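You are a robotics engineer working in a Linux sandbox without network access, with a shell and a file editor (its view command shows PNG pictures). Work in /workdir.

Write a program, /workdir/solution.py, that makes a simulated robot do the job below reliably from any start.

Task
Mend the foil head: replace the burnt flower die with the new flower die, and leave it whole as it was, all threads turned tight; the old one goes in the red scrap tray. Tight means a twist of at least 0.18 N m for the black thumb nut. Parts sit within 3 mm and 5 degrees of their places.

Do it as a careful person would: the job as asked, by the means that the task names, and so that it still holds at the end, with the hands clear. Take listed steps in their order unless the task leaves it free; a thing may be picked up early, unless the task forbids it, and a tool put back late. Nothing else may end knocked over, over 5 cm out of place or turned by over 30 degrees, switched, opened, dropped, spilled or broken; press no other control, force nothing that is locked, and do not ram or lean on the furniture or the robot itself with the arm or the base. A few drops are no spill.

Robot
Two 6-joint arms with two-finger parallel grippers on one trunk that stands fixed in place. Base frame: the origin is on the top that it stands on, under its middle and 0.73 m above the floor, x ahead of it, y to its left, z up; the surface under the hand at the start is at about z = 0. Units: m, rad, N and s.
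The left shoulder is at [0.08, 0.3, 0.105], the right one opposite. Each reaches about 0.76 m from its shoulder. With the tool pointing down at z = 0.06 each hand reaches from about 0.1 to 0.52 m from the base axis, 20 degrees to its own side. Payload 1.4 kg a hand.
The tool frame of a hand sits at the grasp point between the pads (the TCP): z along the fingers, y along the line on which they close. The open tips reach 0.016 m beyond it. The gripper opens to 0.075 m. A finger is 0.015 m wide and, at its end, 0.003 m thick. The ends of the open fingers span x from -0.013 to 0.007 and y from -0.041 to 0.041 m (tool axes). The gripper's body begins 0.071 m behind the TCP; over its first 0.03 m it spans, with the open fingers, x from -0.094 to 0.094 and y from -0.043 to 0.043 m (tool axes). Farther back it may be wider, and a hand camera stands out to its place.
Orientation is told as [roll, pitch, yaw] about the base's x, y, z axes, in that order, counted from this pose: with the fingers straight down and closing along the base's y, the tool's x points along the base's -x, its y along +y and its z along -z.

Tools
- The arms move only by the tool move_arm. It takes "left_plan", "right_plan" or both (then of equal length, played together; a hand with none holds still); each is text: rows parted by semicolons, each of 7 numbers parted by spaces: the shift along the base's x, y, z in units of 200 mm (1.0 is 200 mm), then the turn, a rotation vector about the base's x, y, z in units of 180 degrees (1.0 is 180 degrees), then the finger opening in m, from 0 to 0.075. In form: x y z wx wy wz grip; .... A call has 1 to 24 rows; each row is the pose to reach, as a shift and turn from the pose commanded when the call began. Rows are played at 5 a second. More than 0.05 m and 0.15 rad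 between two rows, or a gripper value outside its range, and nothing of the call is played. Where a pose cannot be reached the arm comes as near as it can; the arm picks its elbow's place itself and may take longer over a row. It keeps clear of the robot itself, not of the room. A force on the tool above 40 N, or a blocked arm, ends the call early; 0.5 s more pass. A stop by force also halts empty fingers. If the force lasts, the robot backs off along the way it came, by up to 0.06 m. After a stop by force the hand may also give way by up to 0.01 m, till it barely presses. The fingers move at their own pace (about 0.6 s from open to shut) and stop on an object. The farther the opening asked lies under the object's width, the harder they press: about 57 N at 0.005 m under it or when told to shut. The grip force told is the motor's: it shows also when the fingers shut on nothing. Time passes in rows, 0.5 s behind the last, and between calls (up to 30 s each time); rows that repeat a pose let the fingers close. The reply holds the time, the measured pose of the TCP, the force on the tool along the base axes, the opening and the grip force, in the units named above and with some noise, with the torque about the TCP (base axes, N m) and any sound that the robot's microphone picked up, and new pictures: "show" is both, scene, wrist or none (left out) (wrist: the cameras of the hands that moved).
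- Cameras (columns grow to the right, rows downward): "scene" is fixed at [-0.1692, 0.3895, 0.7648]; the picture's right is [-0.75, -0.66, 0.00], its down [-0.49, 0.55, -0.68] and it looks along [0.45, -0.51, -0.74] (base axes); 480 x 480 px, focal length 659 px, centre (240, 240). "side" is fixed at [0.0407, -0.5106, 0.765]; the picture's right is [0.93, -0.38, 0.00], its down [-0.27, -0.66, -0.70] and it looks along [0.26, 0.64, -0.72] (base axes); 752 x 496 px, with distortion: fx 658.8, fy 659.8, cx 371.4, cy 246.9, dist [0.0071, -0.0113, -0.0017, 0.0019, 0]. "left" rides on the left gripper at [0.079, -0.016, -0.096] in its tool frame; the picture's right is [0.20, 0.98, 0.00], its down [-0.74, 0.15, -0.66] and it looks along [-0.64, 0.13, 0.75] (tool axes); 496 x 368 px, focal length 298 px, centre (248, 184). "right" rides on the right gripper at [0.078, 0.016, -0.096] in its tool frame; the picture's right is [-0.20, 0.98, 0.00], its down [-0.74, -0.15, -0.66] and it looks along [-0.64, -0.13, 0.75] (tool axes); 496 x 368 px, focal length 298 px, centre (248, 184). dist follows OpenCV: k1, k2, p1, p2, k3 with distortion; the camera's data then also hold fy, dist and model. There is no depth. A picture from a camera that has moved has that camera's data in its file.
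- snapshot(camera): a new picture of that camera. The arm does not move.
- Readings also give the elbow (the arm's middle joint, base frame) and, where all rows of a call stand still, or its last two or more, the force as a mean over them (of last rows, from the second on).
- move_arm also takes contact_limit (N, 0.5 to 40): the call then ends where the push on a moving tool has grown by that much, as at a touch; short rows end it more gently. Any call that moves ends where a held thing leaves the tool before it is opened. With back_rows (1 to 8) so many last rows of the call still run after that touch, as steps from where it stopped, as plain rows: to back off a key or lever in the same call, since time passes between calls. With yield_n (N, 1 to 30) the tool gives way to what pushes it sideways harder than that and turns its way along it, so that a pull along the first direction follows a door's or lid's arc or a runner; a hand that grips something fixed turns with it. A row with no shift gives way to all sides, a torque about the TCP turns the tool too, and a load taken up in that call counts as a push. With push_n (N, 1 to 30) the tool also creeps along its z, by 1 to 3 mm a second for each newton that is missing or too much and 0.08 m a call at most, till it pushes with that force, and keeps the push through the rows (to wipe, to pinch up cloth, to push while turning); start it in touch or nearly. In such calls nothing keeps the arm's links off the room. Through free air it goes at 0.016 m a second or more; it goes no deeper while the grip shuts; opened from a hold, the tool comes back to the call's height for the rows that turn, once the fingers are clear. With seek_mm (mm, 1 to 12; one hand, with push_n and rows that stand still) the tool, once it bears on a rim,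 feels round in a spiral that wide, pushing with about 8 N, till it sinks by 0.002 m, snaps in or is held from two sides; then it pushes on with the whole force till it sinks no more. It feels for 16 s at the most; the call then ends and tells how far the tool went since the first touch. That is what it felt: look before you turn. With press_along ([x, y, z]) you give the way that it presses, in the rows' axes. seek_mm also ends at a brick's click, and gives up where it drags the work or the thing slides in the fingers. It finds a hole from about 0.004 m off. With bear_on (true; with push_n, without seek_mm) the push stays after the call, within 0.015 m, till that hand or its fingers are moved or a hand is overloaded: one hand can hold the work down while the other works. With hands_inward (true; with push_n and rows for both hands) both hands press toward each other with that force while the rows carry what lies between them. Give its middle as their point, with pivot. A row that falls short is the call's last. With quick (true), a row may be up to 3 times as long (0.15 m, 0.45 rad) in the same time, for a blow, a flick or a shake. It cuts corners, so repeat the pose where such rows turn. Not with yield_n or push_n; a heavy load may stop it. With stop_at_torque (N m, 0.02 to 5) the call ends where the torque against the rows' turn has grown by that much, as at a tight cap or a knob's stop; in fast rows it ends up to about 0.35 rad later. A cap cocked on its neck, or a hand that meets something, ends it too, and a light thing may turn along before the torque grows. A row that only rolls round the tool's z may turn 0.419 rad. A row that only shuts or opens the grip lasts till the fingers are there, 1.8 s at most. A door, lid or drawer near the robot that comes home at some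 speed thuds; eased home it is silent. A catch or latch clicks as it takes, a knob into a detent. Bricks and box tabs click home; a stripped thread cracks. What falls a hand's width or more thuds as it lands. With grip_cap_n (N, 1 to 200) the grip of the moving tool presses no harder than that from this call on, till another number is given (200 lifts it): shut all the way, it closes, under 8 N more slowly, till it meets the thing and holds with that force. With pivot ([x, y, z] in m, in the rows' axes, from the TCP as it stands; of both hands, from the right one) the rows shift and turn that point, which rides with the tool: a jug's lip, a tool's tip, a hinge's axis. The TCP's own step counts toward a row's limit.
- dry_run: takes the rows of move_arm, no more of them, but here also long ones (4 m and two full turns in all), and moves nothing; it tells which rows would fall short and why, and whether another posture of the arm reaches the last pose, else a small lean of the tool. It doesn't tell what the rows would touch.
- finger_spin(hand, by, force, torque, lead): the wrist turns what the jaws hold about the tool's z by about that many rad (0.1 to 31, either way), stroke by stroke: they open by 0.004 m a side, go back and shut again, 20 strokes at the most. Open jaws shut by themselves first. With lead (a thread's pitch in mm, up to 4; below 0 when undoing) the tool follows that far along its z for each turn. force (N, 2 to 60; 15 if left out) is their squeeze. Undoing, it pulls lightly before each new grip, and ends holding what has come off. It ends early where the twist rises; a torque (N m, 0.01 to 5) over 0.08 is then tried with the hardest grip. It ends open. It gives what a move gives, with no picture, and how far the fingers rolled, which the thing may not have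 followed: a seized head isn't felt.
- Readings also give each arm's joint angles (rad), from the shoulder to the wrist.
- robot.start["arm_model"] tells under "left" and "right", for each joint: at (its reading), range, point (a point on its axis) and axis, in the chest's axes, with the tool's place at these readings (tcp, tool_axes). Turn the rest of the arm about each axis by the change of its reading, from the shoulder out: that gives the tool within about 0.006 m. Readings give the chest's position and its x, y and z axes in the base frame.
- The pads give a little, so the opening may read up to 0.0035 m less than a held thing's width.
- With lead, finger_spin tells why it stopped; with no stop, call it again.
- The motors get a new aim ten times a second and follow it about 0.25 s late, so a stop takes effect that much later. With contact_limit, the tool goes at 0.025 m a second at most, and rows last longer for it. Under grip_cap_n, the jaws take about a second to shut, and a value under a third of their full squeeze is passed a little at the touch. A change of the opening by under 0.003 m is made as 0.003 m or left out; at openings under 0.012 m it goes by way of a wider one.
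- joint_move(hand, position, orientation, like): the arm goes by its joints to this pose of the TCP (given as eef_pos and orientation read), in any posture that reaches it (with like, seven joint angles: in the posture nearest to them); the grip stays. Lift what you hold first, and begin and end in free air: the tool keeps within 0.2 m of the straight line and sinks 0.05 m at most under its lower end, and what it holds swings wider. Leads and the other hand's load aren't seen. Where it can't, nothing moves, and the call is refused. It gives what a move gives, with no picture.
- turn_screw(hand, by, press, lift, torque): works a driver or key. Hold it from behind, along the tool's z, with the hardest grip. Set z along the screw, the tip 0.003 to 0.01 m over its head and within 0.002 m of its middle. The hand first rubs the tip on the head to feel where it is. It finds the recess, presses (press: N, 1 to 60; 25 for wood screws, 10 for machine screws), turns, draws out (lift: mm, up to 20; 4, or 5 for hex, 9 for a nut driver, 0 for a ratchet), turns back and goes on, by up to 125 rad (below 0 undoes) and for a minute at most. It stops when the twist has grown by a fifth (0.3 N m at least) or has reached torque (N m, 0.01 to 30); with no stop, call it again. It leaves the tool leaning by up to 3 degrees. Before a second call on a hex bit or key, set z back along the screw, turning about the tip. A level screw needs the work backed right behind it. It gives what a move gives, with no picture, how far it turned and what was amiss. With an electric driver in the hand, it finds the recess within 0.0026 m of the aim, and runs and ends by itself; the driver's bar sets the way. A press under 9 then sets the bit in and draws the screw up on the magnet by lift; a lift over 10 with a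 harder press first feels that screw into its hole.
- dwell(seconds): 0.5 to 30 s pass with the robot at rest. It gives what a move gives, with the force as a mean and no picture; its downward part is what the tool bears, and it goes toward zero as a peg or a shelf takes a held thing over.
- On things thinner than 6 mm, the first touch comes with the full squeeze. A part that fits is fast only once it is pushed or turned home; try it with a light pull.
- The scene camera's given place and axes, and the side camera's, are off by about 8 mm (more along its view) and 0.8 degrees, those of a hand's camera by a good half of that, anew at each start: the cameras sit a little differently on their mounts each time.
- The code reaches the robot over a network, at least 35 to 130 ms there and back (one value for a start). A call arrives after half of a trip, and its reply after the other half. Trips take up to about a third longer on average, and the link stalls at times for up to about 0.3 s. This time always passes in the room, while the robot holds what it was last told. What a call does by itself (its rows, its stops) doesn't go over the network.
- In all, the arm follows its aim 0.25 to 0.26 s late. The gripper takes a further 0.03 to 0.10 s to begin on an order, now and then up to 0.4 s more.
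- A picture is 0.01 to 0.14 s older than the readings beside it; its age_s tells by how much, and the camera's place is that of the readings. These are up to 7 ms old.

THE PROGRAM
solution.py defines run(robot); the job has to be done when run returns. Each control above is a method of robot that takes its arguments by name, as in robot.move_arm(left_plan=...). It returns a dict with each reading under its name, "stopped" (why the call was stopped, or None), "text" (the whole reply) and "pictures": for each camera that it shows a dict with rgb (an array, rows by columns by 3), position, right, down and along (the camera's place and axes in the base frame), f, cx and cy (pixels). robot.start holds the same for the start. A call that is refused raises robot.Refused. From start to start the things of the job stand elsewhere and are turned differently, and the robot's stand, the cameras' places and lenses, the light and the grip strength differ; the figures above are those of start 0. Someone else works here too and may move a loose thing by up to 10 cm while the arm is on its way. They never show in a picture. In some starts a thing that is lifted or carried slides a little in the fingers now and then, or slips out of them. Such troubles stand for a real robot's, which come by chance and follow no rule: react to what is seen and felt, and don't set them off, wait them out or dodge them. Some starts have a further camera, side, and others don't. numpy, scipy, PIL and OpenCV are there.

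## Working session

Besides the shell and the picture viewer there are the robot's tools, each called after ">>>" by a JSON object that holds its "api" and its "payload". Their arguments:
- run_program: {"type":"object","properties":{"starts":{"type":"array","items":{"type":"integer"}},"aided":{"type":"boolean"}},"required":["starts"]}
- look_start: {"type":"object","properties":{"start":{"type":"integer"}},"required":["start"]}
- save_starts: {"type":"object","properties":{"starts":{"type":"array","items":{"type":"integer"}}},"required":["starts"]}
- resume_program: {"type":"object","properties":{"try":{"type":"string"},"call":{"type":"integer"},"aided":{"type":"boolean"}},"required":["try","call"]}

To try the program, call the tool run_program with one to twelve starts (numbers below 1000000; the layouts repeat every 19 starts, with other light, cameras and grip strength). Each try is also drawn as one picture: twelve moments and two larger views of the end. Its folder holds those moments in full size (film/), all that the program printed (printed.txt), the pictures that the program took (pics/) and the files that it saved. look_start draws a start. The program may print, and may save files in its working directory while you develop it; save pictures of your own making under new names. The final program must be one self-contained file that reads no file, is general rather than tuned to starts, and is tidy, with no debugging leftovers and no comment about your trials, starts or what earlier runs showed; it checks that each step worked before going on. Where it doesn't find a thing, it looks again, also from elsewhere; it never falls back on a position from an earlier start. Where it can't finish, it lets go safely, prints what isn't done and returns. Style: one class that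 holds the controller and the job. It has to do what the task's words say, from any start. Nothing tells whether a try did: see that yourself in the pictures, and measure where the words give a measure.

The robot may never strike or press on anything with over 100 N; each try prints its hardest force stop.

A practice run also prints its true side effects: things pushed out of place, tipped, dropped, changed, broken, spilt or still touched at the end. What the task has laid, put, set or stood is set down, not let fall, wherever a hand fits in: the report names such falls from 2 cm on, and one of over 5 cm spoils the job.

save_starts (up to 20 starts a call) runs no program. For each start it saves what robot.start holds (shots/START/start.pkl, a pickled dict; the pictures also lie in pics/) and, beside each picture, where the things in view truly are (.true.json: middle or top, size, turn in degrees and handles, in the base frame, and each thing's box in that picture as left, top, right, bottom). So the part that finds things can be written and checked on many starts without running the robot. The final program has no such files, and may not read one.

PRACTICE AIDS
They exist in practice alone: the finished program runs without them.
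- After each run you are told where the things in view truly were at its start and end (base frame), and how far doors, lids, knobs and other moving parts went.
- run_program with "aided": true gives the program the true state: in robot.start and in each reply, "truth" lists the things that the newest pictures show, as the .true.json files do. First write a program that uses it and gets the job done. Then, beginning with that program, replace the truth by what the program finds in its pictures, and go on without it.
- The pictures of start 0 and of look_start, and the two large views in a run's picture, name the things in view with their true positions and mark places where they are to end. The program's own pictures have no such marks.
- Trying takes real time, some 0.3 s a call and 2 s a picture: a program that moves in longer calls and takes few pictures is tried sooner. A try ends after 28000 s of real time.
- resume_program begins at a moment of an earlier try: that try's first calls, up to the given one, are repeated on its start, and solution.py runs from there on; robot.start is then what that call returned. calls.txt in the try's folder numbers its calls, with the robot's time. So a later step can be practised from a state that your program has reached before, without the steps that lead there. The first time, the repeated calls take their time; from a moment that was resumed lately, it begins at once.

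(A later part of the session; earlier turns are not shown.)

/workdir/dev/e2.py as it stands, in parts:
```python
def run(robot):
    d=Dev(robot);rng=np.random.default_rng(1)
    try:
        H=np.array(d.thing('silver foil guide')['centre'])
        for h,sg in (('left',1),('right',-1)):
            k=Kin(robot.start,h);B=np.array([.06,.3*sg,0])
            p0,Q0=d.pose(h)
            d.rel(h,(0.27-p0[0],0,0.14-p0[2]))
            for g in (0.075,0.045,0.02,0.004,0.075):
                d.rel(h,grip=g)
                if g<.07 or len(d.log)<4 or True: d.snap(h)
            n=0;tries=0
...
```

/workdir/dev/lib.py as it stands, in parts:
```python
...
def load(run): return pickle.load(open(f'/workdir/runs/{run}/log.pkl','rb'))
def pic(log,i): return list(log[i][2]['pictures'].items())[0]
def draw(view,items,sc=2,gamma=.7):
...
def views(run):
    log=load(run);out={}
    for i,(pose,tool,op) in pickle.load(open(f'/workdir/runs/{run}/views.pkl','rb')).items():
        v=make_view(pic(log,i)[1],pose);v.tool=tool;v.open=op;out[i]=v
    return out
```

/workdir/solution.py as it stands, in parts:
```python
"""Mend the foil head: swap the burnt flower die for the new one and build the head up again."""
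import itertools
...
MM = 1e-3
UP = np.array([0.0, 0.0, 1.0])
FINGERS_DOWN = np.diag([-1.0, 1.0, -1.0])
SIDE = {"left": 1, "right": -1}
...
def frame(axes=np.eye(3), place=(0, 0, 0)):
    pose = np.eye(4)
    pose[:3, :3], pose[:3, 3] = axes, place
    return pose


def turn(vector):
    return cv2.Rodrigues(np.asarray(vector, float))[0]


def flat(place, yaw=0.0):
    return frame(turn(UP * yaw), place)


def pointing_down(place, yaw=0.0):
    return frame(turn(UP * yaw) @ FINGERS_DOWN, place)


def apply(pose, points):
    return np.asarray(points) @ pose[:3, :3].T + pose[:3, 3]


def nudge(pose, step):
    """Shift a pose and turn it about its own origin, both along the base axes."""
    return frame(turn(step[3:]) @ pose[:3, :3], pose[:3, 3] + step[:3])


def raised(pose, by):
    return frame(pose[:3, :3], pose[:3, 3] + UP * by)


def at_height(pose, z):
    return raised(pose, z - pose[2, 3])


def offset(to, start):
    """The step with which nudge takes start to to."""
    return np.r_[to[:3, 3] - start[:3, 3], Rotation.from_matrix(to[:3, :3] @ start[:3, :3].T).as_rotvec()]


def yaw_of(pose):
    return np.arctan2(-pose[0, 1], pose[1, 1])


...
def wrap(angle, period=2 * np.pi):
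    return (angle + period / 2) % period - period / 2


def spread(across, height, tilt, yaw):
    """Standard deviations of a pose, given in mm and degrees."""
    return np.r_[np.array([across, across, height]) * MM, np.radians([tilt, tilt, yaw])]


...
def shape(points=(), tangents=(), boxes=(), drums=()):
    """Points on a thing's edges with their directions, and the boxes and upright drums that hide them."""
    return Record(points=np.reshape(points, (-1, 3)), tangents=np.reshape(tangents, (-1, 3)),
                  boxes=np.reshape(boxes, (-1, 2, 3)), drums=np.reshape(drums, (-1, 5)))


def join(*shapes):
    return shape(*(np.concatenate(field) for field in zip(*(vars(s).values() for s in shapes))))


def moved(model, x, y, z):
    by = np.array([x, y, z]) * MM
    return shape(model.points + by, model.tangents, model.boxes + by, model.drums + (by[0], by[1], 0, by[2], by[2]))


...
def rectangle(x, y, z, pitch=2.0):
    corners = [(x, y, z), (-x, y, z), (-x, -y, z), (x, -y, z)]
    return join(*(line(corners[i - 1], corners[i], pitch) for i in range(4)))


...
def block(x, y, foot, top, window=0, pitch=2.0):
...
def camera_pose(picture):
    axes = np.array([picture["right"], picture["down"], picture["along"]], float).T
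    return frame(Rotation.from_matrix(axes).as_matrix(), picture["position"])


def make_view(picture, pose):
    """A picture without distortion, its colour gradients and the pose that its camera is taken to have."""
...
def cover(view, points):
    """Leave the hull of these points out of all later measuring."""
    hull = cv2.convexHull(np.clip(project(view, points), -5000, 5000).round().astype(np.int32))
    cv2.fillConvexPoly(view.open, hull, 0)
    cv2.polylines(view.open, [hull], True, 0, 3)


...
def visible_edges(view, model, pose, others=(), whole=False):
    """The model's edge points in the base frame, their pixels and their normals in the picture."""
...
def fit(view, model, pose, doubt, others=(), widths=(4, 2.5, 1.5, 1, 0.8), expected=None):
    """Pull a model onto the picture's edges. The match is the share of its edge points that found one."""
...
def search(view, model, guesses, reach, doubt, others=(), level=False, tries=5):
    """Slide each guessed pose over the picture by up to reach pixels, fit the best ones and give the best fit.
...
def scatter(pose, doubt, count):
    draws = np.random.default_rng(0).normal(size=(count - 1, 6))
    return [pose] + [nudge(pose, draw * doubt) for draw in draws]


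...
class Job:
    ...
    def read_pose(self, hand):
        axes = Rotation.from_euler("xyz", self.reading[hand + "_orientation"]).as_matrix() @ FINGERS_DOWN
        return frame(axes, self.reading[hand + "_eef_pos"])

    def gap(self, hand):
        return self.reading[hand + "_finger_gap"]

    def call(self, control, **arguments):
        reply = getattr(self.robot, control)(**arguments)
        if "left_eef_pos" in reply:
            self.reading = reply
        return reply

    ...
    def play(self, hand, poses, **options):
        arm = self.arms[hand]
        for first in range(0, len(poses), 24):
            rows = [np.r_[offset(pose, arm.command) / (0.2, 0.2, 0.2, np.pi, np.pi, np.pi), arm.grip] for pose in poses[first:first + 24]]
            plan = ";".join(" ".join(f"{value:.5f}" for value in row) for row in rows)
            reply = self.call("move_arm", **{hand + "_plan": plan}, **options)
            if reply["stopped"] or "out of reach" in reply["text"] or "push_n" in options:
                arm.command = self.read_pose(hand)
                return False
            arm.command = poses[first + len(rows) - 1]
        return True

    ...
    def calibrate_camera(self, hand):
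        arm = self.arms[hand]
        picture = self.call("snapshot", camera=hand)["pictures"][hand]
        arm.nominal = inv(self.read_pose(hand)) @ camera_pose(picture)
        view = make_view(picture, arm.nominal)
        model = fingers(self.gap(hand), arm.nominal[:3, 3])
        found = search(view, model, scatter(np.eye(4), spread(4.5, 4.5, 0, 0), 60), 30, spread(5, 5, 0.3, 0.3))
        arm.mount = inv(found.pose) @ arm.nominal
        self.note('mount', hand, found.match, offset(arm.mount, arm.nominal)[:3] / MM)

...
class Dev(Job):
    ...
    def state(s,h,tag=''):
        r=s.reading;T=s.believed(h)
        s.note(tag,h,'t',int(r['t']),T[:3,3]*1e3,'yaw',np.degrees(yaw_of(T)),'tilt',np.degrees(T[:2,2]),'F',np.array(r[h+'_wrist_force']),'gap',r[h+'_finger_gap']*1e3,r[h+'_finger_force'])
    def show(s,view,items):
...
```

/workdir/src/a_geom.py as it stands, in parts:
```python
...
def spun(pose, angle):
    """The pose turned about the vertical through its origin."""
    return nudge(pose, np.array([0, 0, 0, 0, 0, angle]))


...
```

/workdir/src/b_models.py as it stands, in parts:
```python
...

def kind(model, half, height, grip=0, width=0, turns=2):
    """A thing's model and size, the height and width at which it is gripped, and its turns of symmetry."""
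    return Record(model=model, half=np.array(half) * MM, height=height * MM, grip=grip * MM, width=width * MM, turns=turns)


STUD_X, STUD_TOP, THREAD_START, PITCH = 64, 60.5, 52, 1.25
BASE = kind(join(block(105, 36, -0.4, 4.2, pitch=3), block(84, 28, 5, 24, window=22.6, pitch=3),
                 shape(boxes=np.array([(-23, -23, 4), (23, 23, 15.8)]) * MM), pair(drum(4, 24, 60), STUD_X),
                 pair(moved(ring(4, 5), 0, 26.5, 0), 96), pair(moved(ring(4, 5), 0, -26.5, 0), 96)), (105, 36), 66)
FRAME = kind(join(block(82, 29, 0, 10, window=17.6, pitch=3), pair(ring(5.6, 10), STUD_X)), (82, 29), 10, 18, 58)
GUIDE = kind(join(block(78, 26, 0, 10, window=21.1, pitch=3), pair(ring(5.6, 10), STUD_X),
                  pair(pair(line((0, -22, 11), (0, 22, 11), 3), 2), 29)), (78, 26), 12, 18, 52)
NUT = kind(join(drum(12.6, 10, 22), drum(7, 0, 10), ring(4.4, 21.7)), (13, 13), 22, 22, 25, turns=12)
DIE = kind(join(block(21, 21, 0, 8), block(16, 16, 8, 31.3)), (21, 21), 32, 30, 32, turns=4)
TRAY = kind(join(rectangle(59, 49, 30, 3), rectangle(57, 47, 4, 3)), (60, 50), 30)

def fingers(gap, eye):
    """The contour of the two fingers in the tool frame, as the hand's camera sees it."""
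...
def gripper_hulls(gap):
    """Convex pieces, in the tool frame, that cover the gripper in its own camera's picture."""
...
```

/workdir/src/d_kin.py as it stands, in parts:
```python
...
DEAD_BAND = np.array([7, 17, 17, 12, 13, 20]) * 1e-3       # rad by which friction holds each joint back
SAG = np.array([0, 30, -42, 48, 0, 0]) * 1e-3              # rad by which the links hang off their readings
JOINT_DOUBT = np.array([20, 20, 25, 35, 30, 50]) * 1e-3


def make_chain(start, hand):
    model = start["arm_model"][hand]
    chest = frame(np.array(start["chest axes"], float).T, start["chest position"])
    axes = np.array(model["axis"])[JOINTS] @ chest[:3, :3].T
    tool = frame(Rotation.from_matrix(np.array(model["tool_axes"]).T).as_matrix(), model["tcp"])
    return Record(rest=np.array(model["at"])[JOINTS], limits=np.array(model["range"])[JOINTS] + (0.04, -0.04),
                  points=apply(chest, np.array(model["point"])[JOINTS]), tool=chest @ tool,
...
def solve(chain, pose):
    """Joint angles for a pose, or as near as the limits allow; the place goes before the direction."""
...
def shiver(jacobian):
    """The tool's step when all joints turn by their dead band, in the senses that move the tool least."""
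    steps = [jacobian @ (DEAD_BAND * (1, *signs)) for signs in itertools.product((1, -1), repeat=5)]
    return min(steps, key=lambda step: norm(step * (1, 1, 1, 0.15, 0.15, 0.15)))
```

View /tmp/m.png

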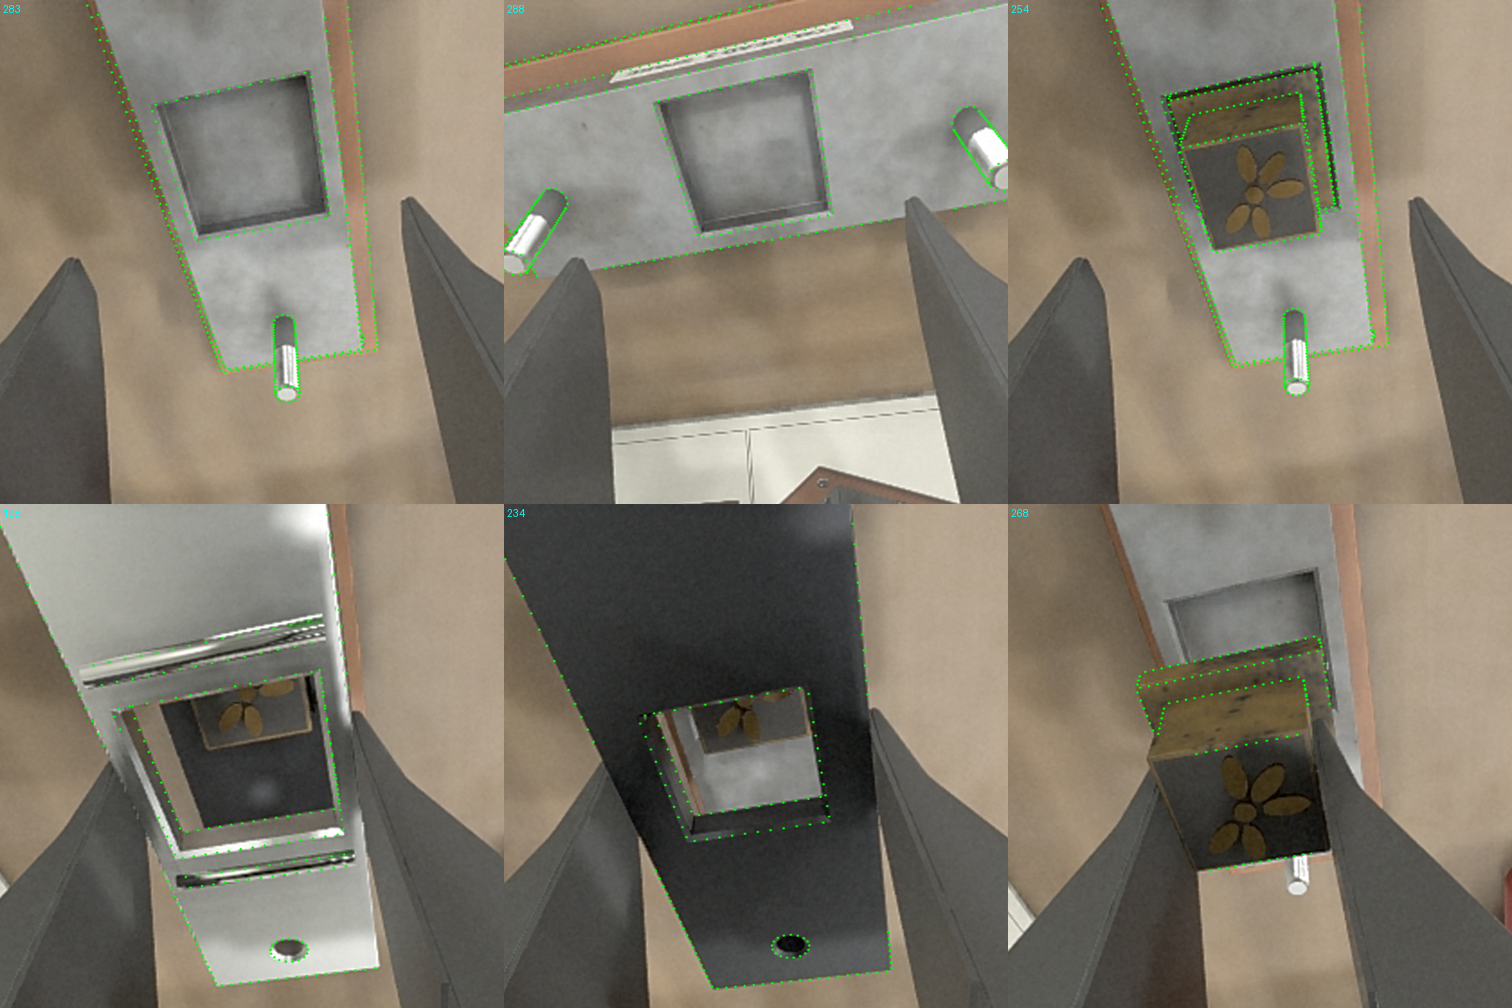

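```bash
cd /workdir && python3 - <<'E'
s=open('src/b_models.py').read()
s=s.replace('''def kind(''','''def flower(z):
    """The die's relief: eight petals round a dot."""
    angle = np.linspace(0, 2 * np.pi, 12, endpoint=False)
    points = np.c_[8.7 + 4.9 * np.cos(angle), 2.4 * np.sin(angle), z + 0 * angle]
    tangents = np.c_[-4.9 * np.sin(angle), 2.4 * np.cos(angle), 0 * angle]
    turns = [turn(UP * i * np.pi / 4).T for i in range(8)]
    return join(*(shape(points @ axes * MM, tangents / norm(tangents, axis=1, keepdims=True) @ axes) for axes in turns))


def kind(''')
s=s.replace("block(16, 16, 8, 31.3)), (21, 21)","block(16, 16, 8, 31.3), flower(31.8)), (21, 21)")
s=s.replace('''TRAY = kind(join(rectangle(59, 49, 30, 3), rectangle(57, 47, 4, 3)), (60, 50), 30)''','''TRAY = kind(block(60, 50, 0, 30, pitch=3), (60, 50), 30)''')
open('src/b_models.py','w').write(s)
E
cat > src/e_job.py <<'E'
# ---------------------------------------------------------------- the controller and the job

class FoilHeadMender:
    """Drives the two arms, keeps track of where things are, and does the job step by step.

    The readings differ from the hands' true poses by some millimetres and degrees. Each arm therefore learns its
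    own error from what its camera sees, and all poses here are true ("believed") ones unless named command or read.
    """

    def __init__(self, robot):
        self.robot, self.reading = robot, robot.start
        self.arms = {hand: Record(chain=make_chain(robot.start, hand), command=self.read_pose(hand), grip=OPEN,
                                  mount=None, nominal=None, sightings=[], weights=[], held=None, hold=None)
                     for hand in SIDE}
        self.head = self.thing("foil head", BASE)
        self.tray = self.thing("scrap tray", TRAY)
        self.new_die = self.thing("new die", DIE, (0, 0, 16))
        self.old_die = self.thing("burnt die", DIE, (0, 0, 16))
        self.frame = self.thing("die frame", FRAME, (0, 0, 24))
        self.guide = self.thing("foil guide", GUIDE, (0, 0, 34))
        self.nuts = [self.thing("thumb nut", NUT, (x, 0, 44)) for x in (-STUD_X, STUD_X)]
        self.parts = [self.new_die, self.old_die, self.frame, self.guide, *self.nuts]

    @staticmethod
    def thing(name, sort, seat=(0, 0, 0)):
        return Record(name=name, kind=sort, seat=frame(place=np.array(seat) * MM), pose=None, where="table")

    # ---- readings

    def call(self, control, **arguments):
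        reply = getattr(self.robot, control)(**arguments)
        if "left_eef_pos" in reply:
            self.reading = reply
        return reply

    def read_pose(self, hand):
        axes = Rotation.from_euler("xyz", self.reading[hand + "_orientation"]).as_matrix() @ FINGERS_DOWN
        return frame(axes, self.reading[hand + "_eef_pos"])

    def gap(self, hand):
        return self.reading[hand + "_finger_gap"]

    # ---- each arm's error, as a Gaussian process over its poses

    def error_terms(self, hand, read):
        jacobian = solve(self.arms[hand].chain, read).jacobian
        mount = np.kron(np.diag([0.001, 0.005]), read[:3, :3])
        basis = np.hstack([jacobian * JOINT_DOUBT, mount, np.eye(6)[:, :3] * (0.012, 0.012, 0.002)])
        return Record(pose=read, mean=jacobian @ SAG, basis=basis)

    @staticmethod
    def kernel(a, b):
        apart = norm(offset(a.pose, b.pose) * (1, 1, 1, 0.08, 0.08, 0.08)) / 0.07
        return a.basis @ b.basis.T + LOCAL_ERROR * np.exp(-0.5 * apart ** 2)

    def error(self, hand, read):
        arm, here = self.arms[hand], self.error_terms(hand, read)
        return here.mean + sum(self.kernel(here, seen) @ weight for seen, weight in zip(arm.sightings, arm.weights))

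    def learn(self, view, found, true, doubt):
        """A thing that is known to be at true, within doubt, was found elsewhere: the difference is the arm's."""
        arm, seen = self.arms[view.hand], self.error_terms(view.hand, view.read)
        lever = np.eye(6)
        lever[:3, 3:] = np.cross(np.eye(3), found.pose[:3, 3] - view.tool[:3, 3])
        unsure = 4 * inv(found.information + np.diag(spread(20, 20, 5, 5) ** -2)) + np.diag(doubt ** 2)
        seen.doubt = lever @ unsure @ lever.T + np.diag(spread(0.5, 0.4, 0.15, 0.15) ** 2)
        seen.miss = offset(true @ inv(found.pose) @ view.tool, view.read) - seen.mean
        arm.sightings = arm.sightings[-29:] + [seen]
        table = np.block([[self.kernel(a, b) + (a.doubt if a is b else 0) for b in arm.sightings] for a in arm.sightings])
        arm.weights = np.linalg.solve(table, np.concatenate([s.miss for s in arm.sightings])).reshape(-1, 6)

    def believed(self, hand, read=None):
        read = self.read_pose(hand) if read is None else read
        return nudge(read, self.error(hand, read))

    def command_for(self, hand, pose):
        """The command that takes the hand to a pose, leaning where the joints end, with the arm's posture there."""
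        command = nudge(pose, -self.error(hand, nudge(pose, -self.error(hand, pose))))
        posture = solve(self.arms[hand].chain, command)
        return (command if posture.lean < 0.002 and posture.short < 0.5 * MM else posture.tool), posture

    # ---- moving

    def plan(self, hand, commands):
        arm = self.arms[hand]
        rows = [np.r_[offset(command, arm.command) / ROW_UNITS, arm.grip] for command in commands]
        return {hand + "_plan": ";".join(" ".join(f"{value:.5f}" for value in row) for row in rows)}

    def play(self, hand, commands, **options):
        """Play commanded poses as rows; False if the robot ended them early."""
        arm = self.arms[hand]
        rows = [arm.command]
        for command in commands:
            start, step = rows[-1], offset(command, rows[-1])
            count = int(max(norm(step[:3]) / 0.048, norm(step[3:]) / 0.147)) + 1
            rows += [nudge(start, step * (i + 1) / count) for i in range(count)]
        for first in range(1, len(rows), 24):
            batch = rows[first:first + 24]
            reply = self.call("move_arm", **self.plan(hand, batch), **options)
            early = bool(reply["stopped"]) or "out of reach" in reply["text"]
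            arm.command = self.read_pose(hand) if early else batch[-1]
            if arm.held and self.gap(hand) < arm.held.kind.width - 8 * MM:
                raise RuntimeError(f"the {arm.held.name} slipped out of the fingers")
            if early:
                return False
        return True

    def follow(self, hand, poses, **options):
        """Go through the poses, each joint commanded ahead by what friction holds it back."""
        joints, lead, commands = solve(self.arms[hand].chain, self.read_pose(hand)).joints, 0, []
        for pose in poses:
            command, posture = self.command_for(hand, pose)
            lead = np.clip(lead + 5 * (posture.joints - joints), -DEAD_BAND, DEAD_BAND)
            joints = posture.joints
            commands.append(nudge(command, posture.jacobian @ lead))
        return self.play(hand, commands + [commands[-1], command], **options)

    def bearing(self, hand, pose):
        way = pose[:2, 3] - self.arms[hand].chain.points[0, :2]
        return np.arctan2(way[1], way[0])

    def roll_of(self, hand, pose):
        return wrap(yaw_of(pose) - self.bearing(hand, pose))

    def track(self, hand, start, end, pace=0.025):
        """Poses from start to end, turning the way round that the wrist can."""
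        yaw = self.bearing(hand, end) + self.roll_of(hand, end) - self.bearing(hand, start) - self.roll_of(hand, start)
        rest = offset(spun(end, -yaw), start)
        count = int(max(norm(rest[:3]) / pace, (abs(yaw) + norm(rest[3:])) / 0.135)) + 1
        return [spun(nudge(start, rest * share), yaw * share) for share in np.arange(1, count + 1) / count]

    def move(self, hand, pose, pace=0.012, **options):
        return self.follow(hand, self.track(hand, self.believed(hand), pose, pace), **options)

    def shake(self, hand, poses, sizes):
        """Go through the poses while all joints swing by about their dead band, which takes the friction out."""
        commands = []
        for i, (pose, size) in enumerate(zip(poses, sizes)):
            command, posture = self.command_for(hand, pose)
            step = shiver(posture.jacobian) if i == 0 else step
            commands += [nudge(command, step * size * (-1) ** i)] * 2
        return self.play(hand, commands + [command])

    def settle(self, hand, pose):
        """Come to rest at a pose in free air, within about half a millimetre."""
        for _ in range(3):
            if not self.shake(hand, [pose] * 8, np.linspace(2.0, 0.7, 8)):
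                return False
            self.arms[hand].command = self.read_pose(hand)
            miss = offset(self.command_for(hand, pose)[0], self.read_pose(hand))
            self.note("settle", hand, miss * MD)
            if norm(miss * (1, 1, 0.5, 0.05, 0.05, 0.06)) < 0.9 * MM:
                break
        return True

    def set_grip(self, hand, opening):
        arm = self.arms[hand]
        if arm.grip != opening:
            arm.grip = opening
            self.play(hand, [arm.command] * 2)

    # ---- keeping clear of things

    def ground(self, points, margin, skip=None):
        """The height of the known things under these points, each grown sideways by margin."""
        height = np.zeros(points.shape[:-1])
        for thing in (self.head, self.tray, *self.parts):
            if thing is not skip and thing.pose is not None and thing.where != "hand":
                height = np.maximum(height, heights(thing.kind.model, thing.pose, points, margin))
        return height

    def clearance(self, hand, pose, margin=0.012, skip=None):
        """How high the hand and what it holds are above all that is under them."""
        arm = self.arms[hand]
        points = gripper_points(arm.held.kind.width if arm.held else arm.grip)
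        if arm.held:
            points = np.vstack([points, apply(arm.hold, underside(arm.held.kind))])
        points = apply(pose, points)
        return (points[:, 2] - self.ground(points, margin, skip)).min()

    def travel(self, hand, goal):
        """Go to a pose over all that is in the way; a held part stays low, so that it would not fall far."""
        arm, start = self.arms[hand], self.believed(hand)
        route = [start] + self.track(hand, start, goal, 0.015)
        level = np.array([pose[2, 3] - self.clearance(hand, pose) + 0.016 for pose in route])
        if not arm.held and norm(goal[:2, 3] - start[:2, 3]) > 0.04:
            level = np.maximum(level, TRAVEL_HEIGHT)
        level = np.maximum(level, np.maximum(np.roll(level, 1), np.roll(level, -1)) * (np.arange(len(level)) % (len(level) - 1) > 0))
        level[[0, -1]] = np.maximum(level[[0, -1]], (start[2, 3], goal[2, 3]))
        level = np.minimum(np.maximum.accumulate(level), np.maximum.accumulate(level[::-1])[::-1])
        poses = [start]
        for pose, before, z in zip(route + [goal], np.r_[start[2, 3], level], np.r_[level, goal[2, 3]]):
            corner = at_height(pose, before) if z < before else at_height(poses[-1], z)
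            for stop in (corner, at_height(pose, z)):
                if abs(stop - poses[-1]).max() > 1e-4:
                    poses += self.track(hand, poses[-1], stop, 0.02)
        self.follow(hand, poses[1:] or [goal])
        miss = offset(goal, self.believed(hand))
        self.note("travel", hand, goal[:3, 3] / MM, "top", level.max() / MM, "miss", miss * MD)
        if norm(miss[:3]) > 0.02:
            raise RuntimeError(f"the {hand} hand did not get to where it was sent")

    def reaches(self, hand, poses):
        """Whether the arm can take these poses one after the other, as its geometry and the robot itself tell."""
        commands = []
        for pose in poses:
            command, posture = self.command_for(hand, pose)
            if posture.lean > 0.01 or posture.short > MM or abs(self.roll_of(hand, pose)) > 1.9:
                return False
            commands.append(command)
        return True

    def park(self, hand):
        self.travel(hand, pointing_down((0.25, SIDE[hand] * 0.33, 0.15)))

    # ---- seeing

    def calibrate_camera(self, hand):
        """Find where the hand's camera truly sits from how it sees the fingers."""
        arm = self.arms[hand]
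        picture = self.call("snapshot", camera=hand)["pictures"][hand]
        arm.nominal = inv(self.read_pose(hand)) @ camera_pose(picture)
        view = make_view(picture, arm.nominal)
        model = fingers(self.gap(hand), arm.nominal[:3, 3])
        found = search(view, model, scatter(np.eye(4), spread(4.5, 4.5, 0, 0), 60), 30, spread(5, 5, 0.3, 0.3))
        arm.mount = inv(found.pose) @ arm.nominal
        self.note("mount", hand, found.match, offset(arm.mount, arm.nominal)[:3] / MM)

    def look(self, hand):
        arm = self.arms[hand]
        picture = self.call("snapshot", camera=hand)["pictures"][hand]
        read = camera_pose(picture) @ inv(arm.nominal)
        tool = self.believed(hand, read)
        view = make_view(picture, tool @ arm.mount)
        view.read, view.tool, view.hand = read, tool, hand
        view.held = [(arm.held.kind.model, tool @ arm.hold)] if arm.held else []
        for hull in gripper_hulls(self.gap(hand)):
            cover(view, apply(tool, hull))
        return view

    def head_model(self):
        places = [(part, (inv(self.head.pose) @ part.pose)[:3, 3] / MM) for part in self.parts if part.where == "head"]
        return join(BASE.model, *(moved(part.kind.model, *place) for part, place in places))

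    def sight_head(self, hand, view=None):
        """Correct the arm by a picture of the head."""
        view, model, pose = view or self.look(hand), self.head_model(), self.head.pose
        found = fit(view, model, pose, spread(4, 4, 1.5, 1.5), view.held)
        if found.match < 0.55 or not self.arms[hand].sightings:
            found = search(view, model, scatter(pose, spread(0, 7, 2.3, 3), 40), 60, spread(20, 20, 5, 5), view.held)
        self.note("head", hand, found.match, found.count, offset(pose @ inv(found.pose) @ view.tool, view.tool) * MD)
        self.show(view, [(model, found.pose)] + view.held)
        if found.match > 0.5:
            self.learn(view, found, pose, np.zeros(6))
        return found.match > 0.5

    def sight_part(self, hand, part):
        """Find a part on the table near where it is thought to be."""
        view = self.look(hand)
        found = search(view, part.kind.model, scatter(part.pose, spread(0, 3, 1, 3), 12), 30, spread(10, 4, 1.5, 5))
        self.note("part", part.name, found.match, found.count, offset(found.pose, part.pose) * MD)
        self.show(view, [(part.kind.model, found.pose)])
        if found.match < 0.55:
            return False
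        self.learn(view, found, flat((*found.pose[:2, 3], 0), yaw_of(found.pose)), spread(50, 1, 1, 30))
        pose = self.believed(hand, view.read) @ inv(view.tool) @ found.pose
        part.pose = flat((*pose[:2, 3], 0), yaw_of(pose))
        return True

    def sight_hold(self, hand):
        """Measure how the held part sits in the fingers."""
        arm, view = self.arms[hand], self.look(hand)
        local = Record(**{**vars(view), "pose": arm.mount})
        found = fit(local, arm.held.kind.model, arm.hold, HOLD_DOUBT)
        self.note("hold", arm.held.name, found.match, found.count, offset(found.pose, arm.hold) * MD, found.pose[:3, 3] / MM)
        self.show(local, [(arm.held.kind.model, found.pose)])
        arm.hold = found.pose
        view.held = [(arm.held.kind.model, view.tool @ arm.hold)]
        return view

    # ---- gripping and setting down

    @staticmethod
    def grasps(part, pose):
        """The tool poses from which a part at this pose can be gripped."""
        grasp = pointing_down(pose[:3, 3] + UP * part.kind.grip, yaw_of(pose))
        return [spun(grasp, 2 * np.pi * i / part.kind.turns) for i in range(part.kind.turns)]

    def easiest(self, hand, poses):
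        return min(poses, key=lambda pose: abs(self.roll_of(hand, pose)))

    def close_on(self, hand, part):
        arm = self.arms[hand]
        before = self.believed(hand)
        self.set_grip(hand, 0.0)
        self.note("closed", part.name, self.gap(hand) / MM, offset(self.believed(hand), before) * MD)
        if not -4 * MM < self.gap(hand) - part.kind.width < 3 * MM:
            raise RuntimeError(f"the fingers missed the {part.name}")
        hold = inv(before) @ part.pose
        arm.hold = frame(FINGERS_DOWN @ turn(UP * np.round(wrap(yaw_of(part.pose) - yaw_of(before)) * part.kind.turns / 2 / np.pi) * 2 * np.pi / part.kind.turns), hold[:3, 3] * (1, 0, 1))

    def take(self, hand, part):
        self.arms[hand].held, part.where = part, "hand"

    def let_go(self, hand, where):
        arm = self.arms[hand]
        part, arm.held = arm.held, None
        part.pose, part.where = self.believed(hand) @ arm.hold, where
        self.set_grip(hand, min(OPEN, part.kind.width + 0.022))

    def pick_up(self, hand, part):
        self.set_grip(hand, min(OPEN, part.kind.width + 0.03))
        for lift in (0.055, 0.025):
            self.travel(hand, raised(self.easiest(hand, self.grasps(part, part.pose)), lift))
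            if not self.sight_part(hand, part):
                raise RuntimeError(f"the {part.name} is not where it was")
        grasp = self.easiest(hand, self.grasps(part, part.pose))
        self.move(hand, raised(grasp, 3 * MM))
        self.shake(hand, [raised(grasp, z * MM) for z in (3, 2.5, 2, 1, 0, 0)], np.linspace(1.6, 0.8, 6))
        self.sight_part(hand, part)
        self.close_on(hand, part)
        self.take(hand, part)
        self.move(hand, raised(self.believed(hand), 0.018))
        self.sight_hold(hand)

    def tool_for(self, hand, pose):
        """The easiest tool pose that puts the held part at this pose, or at one that looks the same."""
        arm = self.arms[hand]
        turns = arm.held.kind.turns
        return self.easiest(hand, [spun(pose, 2 * np.pi * i / turns) @ inv(arm.hold) for i in range(turns)])

    def set_down(self, hand, pose, where="table"):
        part = self.arms[hand].held
        tool = self.tool_for(hand, pose)
        self.travel(hand, raised(tool, 0.012))
        self.shake(hand, [raised(tool, z * MM) for z in (9, 6, 4, 2, 0, -2, -4, -6)], np.linspace(1.3, 0.8, 8))
        self.note("down", part.name, offset(self.believed(hand), tool) * MD, self.force(hand))
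        self.play(hand, [self.read_pose(hand)])
        self.let_go(hand, where)
        part.pose = flat((*part.pose[:2, 3], pose[2, 3]), yaw_of(part.pose))
        self.move(hand, raised(self.believed(hand), 0.045))
        if where == "table":
            self.sight_part(hand, part)

    def free_spot(self, part, hands):
        """The nearest bare place for a part that these hands reach."""
        spots = []
        yaws = [0.0] if part.kind.turns > 2 else yaw_of(self.head.pose) + np.array([0, 0.8, -0.8, np.pi / 2])
        for x, y, yaw in itertools.product(np.arange(0.13, 0.34, 0.02), np.arange(-0.42, 0.43, 0.02), yaws):
            spot = flat((x, y, 0), yaw)
            if norm((x, y)) > 0.18 and all(0.21 < self.radius(hand, spot) < 0.41 for hand in hands):
                points = apply(spot, underside(part.kind))
                if points[:, 0].max() < 0.36 and not self.ground(points, 0.035, part).any():
                    spots.append((norm(spot[:2, 3] - apply(self.head.pose, part.seat[:3, 3])[:2]), len(spots), spot))
        return min(spots)[2]

    def radius(self, hand, pose):
        return norm(pose[:2, 3] - self.arms[hand].chain.points[0, :2])

    def nearest_hand(self, pose):
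        return min(SIDE, key=lambda hand: self.radius(hand, pose))

    def use(self, hand):
        """Get the other arm out of this one's way."""
        other = next(name for name in SIDE if name != hand)
        if self.read_pose(other)[1, 3] * SIDE[other] < 0.28 or self.read_pose(other)[2, 3] < 0.1:
            self.park(other)
        return hand

    # ---- work on the head

    def seat_of(self, part):
        return self.head.pose @ part.seat

    def approach(self, hand, grasp, lifts):
        for lift in lifts:
            self.travel(hand, raised(grasp, lift))
            if not self.sight_head(hand):
                raise RuntimeError("the head cannot be made out")

    def nut_grasp(self, hand, nut, roll):
        return pointing_down(nut.pose[:3, 3] + UP * NUT.grip, self.bearing(hand, nut.pose) + roll)

    def roll_over_nut(self, hand, nut, start, end, lift=0.0, **options):
        count = int(abs(end - start) / 0.135) + 1
        return self.follow(hand, [raised(self.nut_grasp(hand, nut, roll), lift)
                                  for roll in np.linspace(start, end, count + 1)[1:]], **options)

    def learn_strokes(self, hand, nut, rolls):
        for roll in rolls:
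            self.approach(hand, self.nut_grasp(hand, nut, roll), [0.034])

    def unscrew(self, hand, nut):
        self.set_grip(hand, NUT_OPENING)
        self.learn_strokes(hand, nut, (0, STROKE, 0, -STROKE))
        self.move(hand, self.nut_grasp(hand, nut, -STROKE))
        self.settle(hand, self.nut_grasp(hand, nut, -STROKE))
        for _ in range(24):
            self.close_on(hand, nut)
            self.roll_over_nut(hand, nut, -STROKE, STROKE)
            nut.pose = at_height(nut.pose, min(nut.pose[2, 3] + STROKE / np.pi * PITCH * MM, THREAD_START * MM))
            if nut.pose[2, 3] > (THREAD_START - 1.5) * MM and self.comes_up(hand):
                self.take(hand, nut)
                return
            self.set_grip(hand, NUT_OPENING)
            self.roll_over_nut(hand, nut, STROKE, -STROKE)
            self.state(hand, "back")
        raise RuntimeError("a thumb nut does not come off")

    def comes_up(self, hand):
        """Try the gripped nut with a light pull."""
        start = self.believed(hand)
        self.move(hand, raised(start, 0.012), 0.004)
        rise = self.believed(hand)[2, 3] - start[2, 3]
        self.note("pull", rise / MM, self.force(hand))
        if rise < 0.006:
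            self.play(hand, [self.command_for(hand, start)[0]])
        return rise >= 0.006

    def take_off(self, hand, part):
        if part.kind is NUT:
            self.unscrew(hand, part)
        else:
            self.set_grip(hand, min(OPEN, part.kind.width + 0.03))
            grasp = self.easiest(hand, self.grasps(part, part.pose))
            self.approach(hand, grasp, (0.05, 0.035))
            self.move(hand, raised(grasp, 0.004))
            self.settle(hand, grasp)
            self.sight_head(hand)
            self.close_on(hand, part)
            self.take(hand, part)
        start = self.believed(hand)
        top = (STUD_TOP + 12) * MM + self.arms[hand].hold[2, 3]
        self.move(hand, at_height(start, top), 0.004)
        self.state(hand, "lifted")
        self.sight_hold(hand)

    def put_on(self, hand, part):
        arm, seat = self.arms[hand], self.seat_of(part)
        entry = (24 if part.kind is DIE else STUD_TOP) * MM
        rest = THREAD_START * MM if part.kind is NUT else seat[2, 3]
        if part.kind is NUT:
            seat = flat(seat[:3, 3], self.bearing(hand, seat) + STROKE + yaw_of(inv(FLIP) @ arm.hold))
        tool = lambda z: (at_height(seat, z) @ inv(arm.hold)) if part.kind is NUT else self.tool_for(hand, at_height(seat, z))
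        self.travel(hand, tool(entry + 0.012))
        view = self.sight_hold(hand)
        if part.kind.turns > 2:
            self.sight_head(hand, view)
        self.settle(hand, tool(entry + 0.004))
        view = self.sight_hold(hand)
        if part.kind.turns > 2:
            self.sight_head(hand, view)
        self.tell(part)
        self.shake(hand, [tool(entry + z * MM) for z in (4, 3, 2, 1, 0, -1, -2.5, -4, -6, -8)], np.full(10, 1.1))
        depth = entry - (self.believed(hand) @ arm.hold)[2, 3]
        self.note("entered", part.name, depth / MM, self.force(hand))
        if depth < 3 * MM:
            raise RuntimeError(f"the {part.name} does not go on")
        steps = np.r_[np.arange(entry - 0.01, rest - 0.003, -0.003), rest - 0.004, rest - 0.005]
        self.shake(hand, [tool(z) for z in steps], np.full(len(steps), 1.1))
        self.note("seated", part.name, offset(self.believed(hand) @ arm.hold, tool(rest) @ arm.hold) * MD, self.force(hand))
        self.play(hand, [self.read_pose(hand)])
        if part.kind is NUT:
            arm.held, part.where, part.pose = None, "head", at_height(seat, rest)
            return self.screw_down(hand, part)
        self.let_go(hand, "head")
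        part.pose = seat
        self.move(hand, at_height(self.believed(hand), 0.09))
        self.sight_head(hand)
        self.tell(part)

    def screw_down(self, hand, nut):
        for _ in range(20):
            done = not self.roll_over_nut(hand, nut, STROKE, -STROKE, -2 * MM, stop_at_torque=0.2)
            self.note("stroke", done, self.roll_of(hand, self.believed(hand)), np.array(self.reading[hand + "_torque"]) * 100, self.force(hand))
            self.look(hand)
            self.tell(nut)
            if done:
                break
            nut.pose = at_height(nut.pose, max(nut.pose[2, 3] - STROKE / np.pi * PITCH * MM, self.seat_of(nut)[2, 3]))
            self.set_grip(hand, NUT_OPENING)
            self.roll_over_nut(hand, nut, -STROKE, STROKE)
            self.close_on(hand, nut)
        self.torque_test(hand, nut)
        self.set_grip(hand, NUT_OPENING)
        self.move(hand, at_height(self.believed(hand), 0.1))

    def force(self, hand):
        return np.array(self.reading[hand + "_wrist_force"])

    # ---- the job

    def mend(self):
        self.find_things()
        for part in (*self.nuts, self.guide, self.frame):
            hand = self.use(self.nearest_hand(part.pose))
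            spot = self.free_spot(part, [hand])
            self.take_off(hand, part)
            self.set_down(hand, spot)
        hand = self.use(self.nearest_hand(self.head.pose))
        self.take_off(hand, self.old_die)
        if self.radius(hand, self.tray.pose) > 0.42:
            self.set_down(hand, self.free_spot(self.old_die, SIDE))
            hand = self.use(self.nearest_hand(self.tray.pose))
            self.pick_up(hand, self.old_die)
        self.set_down(hand, raised(self.tray.pose, 0.004), "tray")
        for part in (self.new_die, self.frame, self.guide, *self.nuts):
            hand = self.nearest_hand(self.seat_of(part))
            if self.radius(hand, part.pose) > 0.42:
                other = self.use(self.nearest_hand(part.pose))
                self.pick_up(other, part)
                self.set_down(other, self.free_spot(part, SIDE))
            self.pick_up(self.use(hand), part)
            self.put_on(hand, part)
        for hand in SIDE:
            self.park(hand)
E
python3 - <<'E'
import re
s=open('/workdir/src/d_kin.py').read()
s=s.replace("JOINT_DOUBT = np.array([20, 20, 25, 35, 30, 50]) * 1e-3\n","""JOINT_DOUBT = np.array([20, 20, 25, 35, 30, 50]) * 1e-3
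LOCAL_ERROR = np.diag(spread(1.0, 1.0, 0.3, 0.3) ** 2)
ROW_UNITS = np.array([0.2, 0.2, 0.2, np.pi, np.pi, np.pi])
HOLD_DOUBT = np.r_[np.array([3, 0.7, 2]) * MM, np.radians([0.7, 4, 0.7])]
OPEN, NUT_OPENING = 0.075, 0.045
TRAVEL_HEIGHT = 0.085
STROKE = 1.42                                               # rad of roll to either side in turning a nut
FLIP = frame(FINGERS_DOWN)
""")
open('/workdir/src/d_kin.py','w').write(s)
s=open('/workdir/src/b_models.py').read()
s+='''

def gripper_points(gap):
    """Points all over the gripper, in the tool frame."""
    return np.vstack([(hull[:, None] + hull).reshape(-1, 3) / 2 for hull in gripper_hulls(gap)])


def underside(sort):
    x, y = np.meshgrid(*(np.linspace(-half, half, int(half / 0.009) + 2) for half in sort.half))
    return np.c_[x.ravel(), y.ravel(), 0 * x.ravel()]


def heights(model, pose, points, margin):
    """The height of an upright thing under these points, grown sideways by margin."""
    local, height = apply(inv(pose), points)[..., :2], np.zeros(points.shape[:-1])
    for low, high in model.boxes:
        height = np.maximum(height, (pose[2, 3] + high[2]) * ((local > low[:2] - margin) & (local < high[:2] + margin)).all(-1))
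    for x, y, radius, _, top in model.drums:
        height = np.maximum(height, (pose[2, 3] + top) * (norm(local - (x, y), axis=-1) < radius + margin))
    return height
'''
open('/workdir/src/b_models.py','w').write(s)
E
cat > dev/hooks.py <<'E'


# ======== development hooks
import pickle, traceback, time as _time
MD=np.array([1e3,1e3,1e3,57.3,57.3,57.3])
def draw(view,items,sc=2,gamma=.7):
    im=cv2.resize((255*(view.rgb/255.)**gamma).astype(np.uint8),None,fx=sc,fy=sc,interpolation=cv2.INTER_CUBIC)
    for j,(m,T) in enumerate(items):
        _,uv,_=visible_edges(view,m,T,[it for i,it in enumerate(items) if i!=j])
        for u,v in (uv+.5)*sc-.5: cv2.circle(im,(int(round(u*4)),int(round(v*4))),3,[(0,255,0),(255,0,255),(0,255,255)][j%3],-1,cv2.LINE_AA,2)
    return im
class Dev(FoilHeadMender):
    def __init__(s,robot):
        s.log=[('start',{},robot.start)];s.out=open('notes.txt','w');s.views={};s.last={};s.nshow=0;super().__init__(robot)
    def call(s,control,**k):
        o=super().call(control,**k);s.log.append((control,k,o))
        if control not in('snapshot','dry_run'):
            h=k.get('hand') or ('left' if 'left_plan' in k else 'right')
            extra=[l for l in o['text'].split('\n') if not l.startswith(('left_','right_','chest','t:','stops so far','stopped')) and 'joints allow' not in l]
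            if extra or o['stopped']: s.note('  !',control,h,o['stopped'],extra)
        return o
    def look(s,*a,**k):
        v=super().look(*a,**k);s.views[len(s.log)-1]=(v.pose,getattr(v,'tool',None),np.packbits(v.open));return v
    def note(s,*a):
        def f(x):
            if isinstance(x,np.ndarray): return '['+' '.join('%.1f'%v for v in x.ravel())+']'
            return '%.3g'%x if isinstance(x,(float,np.floating)) else str(x)
        print(len(s.log)-1,*map(f,a),file=s.out,flush=True)
    def state(s,h,tag=''):
        r=s.reading;T=s.believed(h)
        s.note(tag,h,'t',int(r['t']),T[:3,3]*1e3,'yaw',np.degrees(yaw_of(T)),'tilt',np.degrees(T[:2,2]),'F',np.array(r[h+'_wrist_force']),'gap',r[h+'_finger_gap']*1e3,r[h+'_finger_force'])
    def show(s,view,items):
        n=len(s.log)-1;s.nshow=s.nshow+1 if s.last.get('show')==n else 0;s.last['show']=n
        cv2.imwrite('v%03d%s.jpg'%(n,'abcdefghijklmnopqrstuvwxyz'[s.nshow%26] if s.nshow else ''),draw(view,items)[...,::-1])
    def true(s,name):
        for n,k,o in s.log[::-1]:
            l=[t for t in o.get('truth') or [] if name in t['name'] and 'centre' in t]
            if l: return l
        return []
    def tell(s,part):
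        name={'new die':'new flower','burnt die':'burnt'}.get(part.name,part.name)
        s.note('   truth',[(t['centre'],t['yaw'],t['tilt']) for t in s.true(name)])
    def save(s):
        pickle.dump(s.log,open('log.pkl','wb'));pickle.dump(s.views,open('views.pkl','wb'))
E
cat > dev/e7.py <<'E'
    def find_things(s):
        for h in SIDE:
            s.move(h,pointing_down((.25,SIDE[h]*.33,.15)),.025);s.calibrate_camera(h)
        s.call('snapshot',camera='scene')
        def T(n):
            t=s.true(n)[0];return flat((*t['centre'][:2],0),np.radians(t['yaw']))
        s.head.pose=T('guide');s.tray.pose=T('tray');s.new_die.pose=T('new flower')
        for p in s.parts[1:]: p.pose=s.seat_of(p);p.where='head'
    def torque_test(s,h,nut):
        r0=s.roll_of(h,s.believed(h))
        for dr in (0,-.03,-.06,-.09,-.12,-.15,0,.04,.08,.12,.16,.2,.3,0,-.03,-.06,-.09,-.12):
            s.play(h,[s.command_for(h,s.nut_grasp(h,nut,r0+dr))[0]]*4)
            s.note('tq',dr,s.roll_of(h,s.believed(h))-r0,np.array(s.reading[h+'_torque'])*100)
        s.look(h);s.tell(nut)
def run(robot):
    d=Dev(robot)
    try: d.mend()
    except Exception: d.note(traceback.format_exc());print(traceback.format_exc()[-200:])
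    finally: d.save()
E
cat src/[a-e]_*.py dev/hooks.py dev/e7.py > solution.py; python3 -c "import solution"; sed -i 's/v.open=op;/v.open=op if op.ndim==2 else np.unpackbits(op).reshape(v.open.shape);/' dev/lib.py
```

```text
(no output)
```

>>> {"api": "run_program", "payload": {"starts": [2], "aided": true}}

```text
start 2: the program ran to its end; ended at 530 s after 221 calls; force stops 0; side effects: none; picture: runs/009_start2/film.png
truly, at the start (base frame, m): new flower die middle [0.174, -0.173, 0.016], turned -73.0 degrees; black die frame middle [0.31, -0.08, 0.029], turned -90.0 degrees; silver foil guide middle [0.31, -0.08, 0.04], turned -90.0 degrees; black thumb nut middle [0.31, -0.016, 0.055], turned -90.0 degrees; black thumb nut middle [0.31, -0.144, 0.055], turned -90.0 degrees; burnt flower die middle [0.31, -0.08, 0.032], turned -90.0 degrees; scrap top [0.167, 0.102, 0.004], turned -86.0 degrees; foil head leaflet middle [0.545, -0.065, 0.133], turned -91.0 degrees; red scrap tray middle [0.167, 0.102, 0.015], turned -86.0 degrees; white mouth seal middle [0.35, -0.645, 0.006], turned 90.0 degrees; orange shoulder ring middle [0.255, -0.665, 0.007], turned 90.0 degrees
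truly, at the end (base frame, m): new flower die middle [0.174, -0.173, 0.016], turned -73.0 degrees; black die frame middle [0.311, -0.08, 0.029], turned -90.0 degrees; silver foil guide middle [0.268, -0.317, 0.006], turned 136.0 degrees; black thumb nut middle [0.209, -0.023, 0.011], turned -108.0 degrees; black thumb nut middle [0.309, -0.238, 0.011], turned -104.0 degrees; burnt flower die middle [0.31, -0.08, 0.032], turned -90.0 degrees; scrap top [0.167, 0.102, 0.004], turned -86.0 degrees; red scrap tray middle [0.167, 0.102, 0.015], turned -86.0 degrees; white mouth seal middle [0.35, -0.645, 0.006], turned 90.0 degrees; orange shoulder ring middle [0.255, -0.665, 0.007], turned 90.0 degrees; foil head leaflet middle [0.545, -0.065, 0.133], turned -91.0 degrees; silvered glass liner middle [0.365, -0.74, 0.078], turned 90.0 degrees; black liner cushion middle [0.255, -0.755, 0.01], turned 90.0 degrees
py", line 946, in mend
    spot = self.free_spot(part, [hand])
  File "solution.py", line 804, in free_spot
    return min(spots)[2]
           ~~~^^^^^^^
ValueError: min() iterable argument is empty
```

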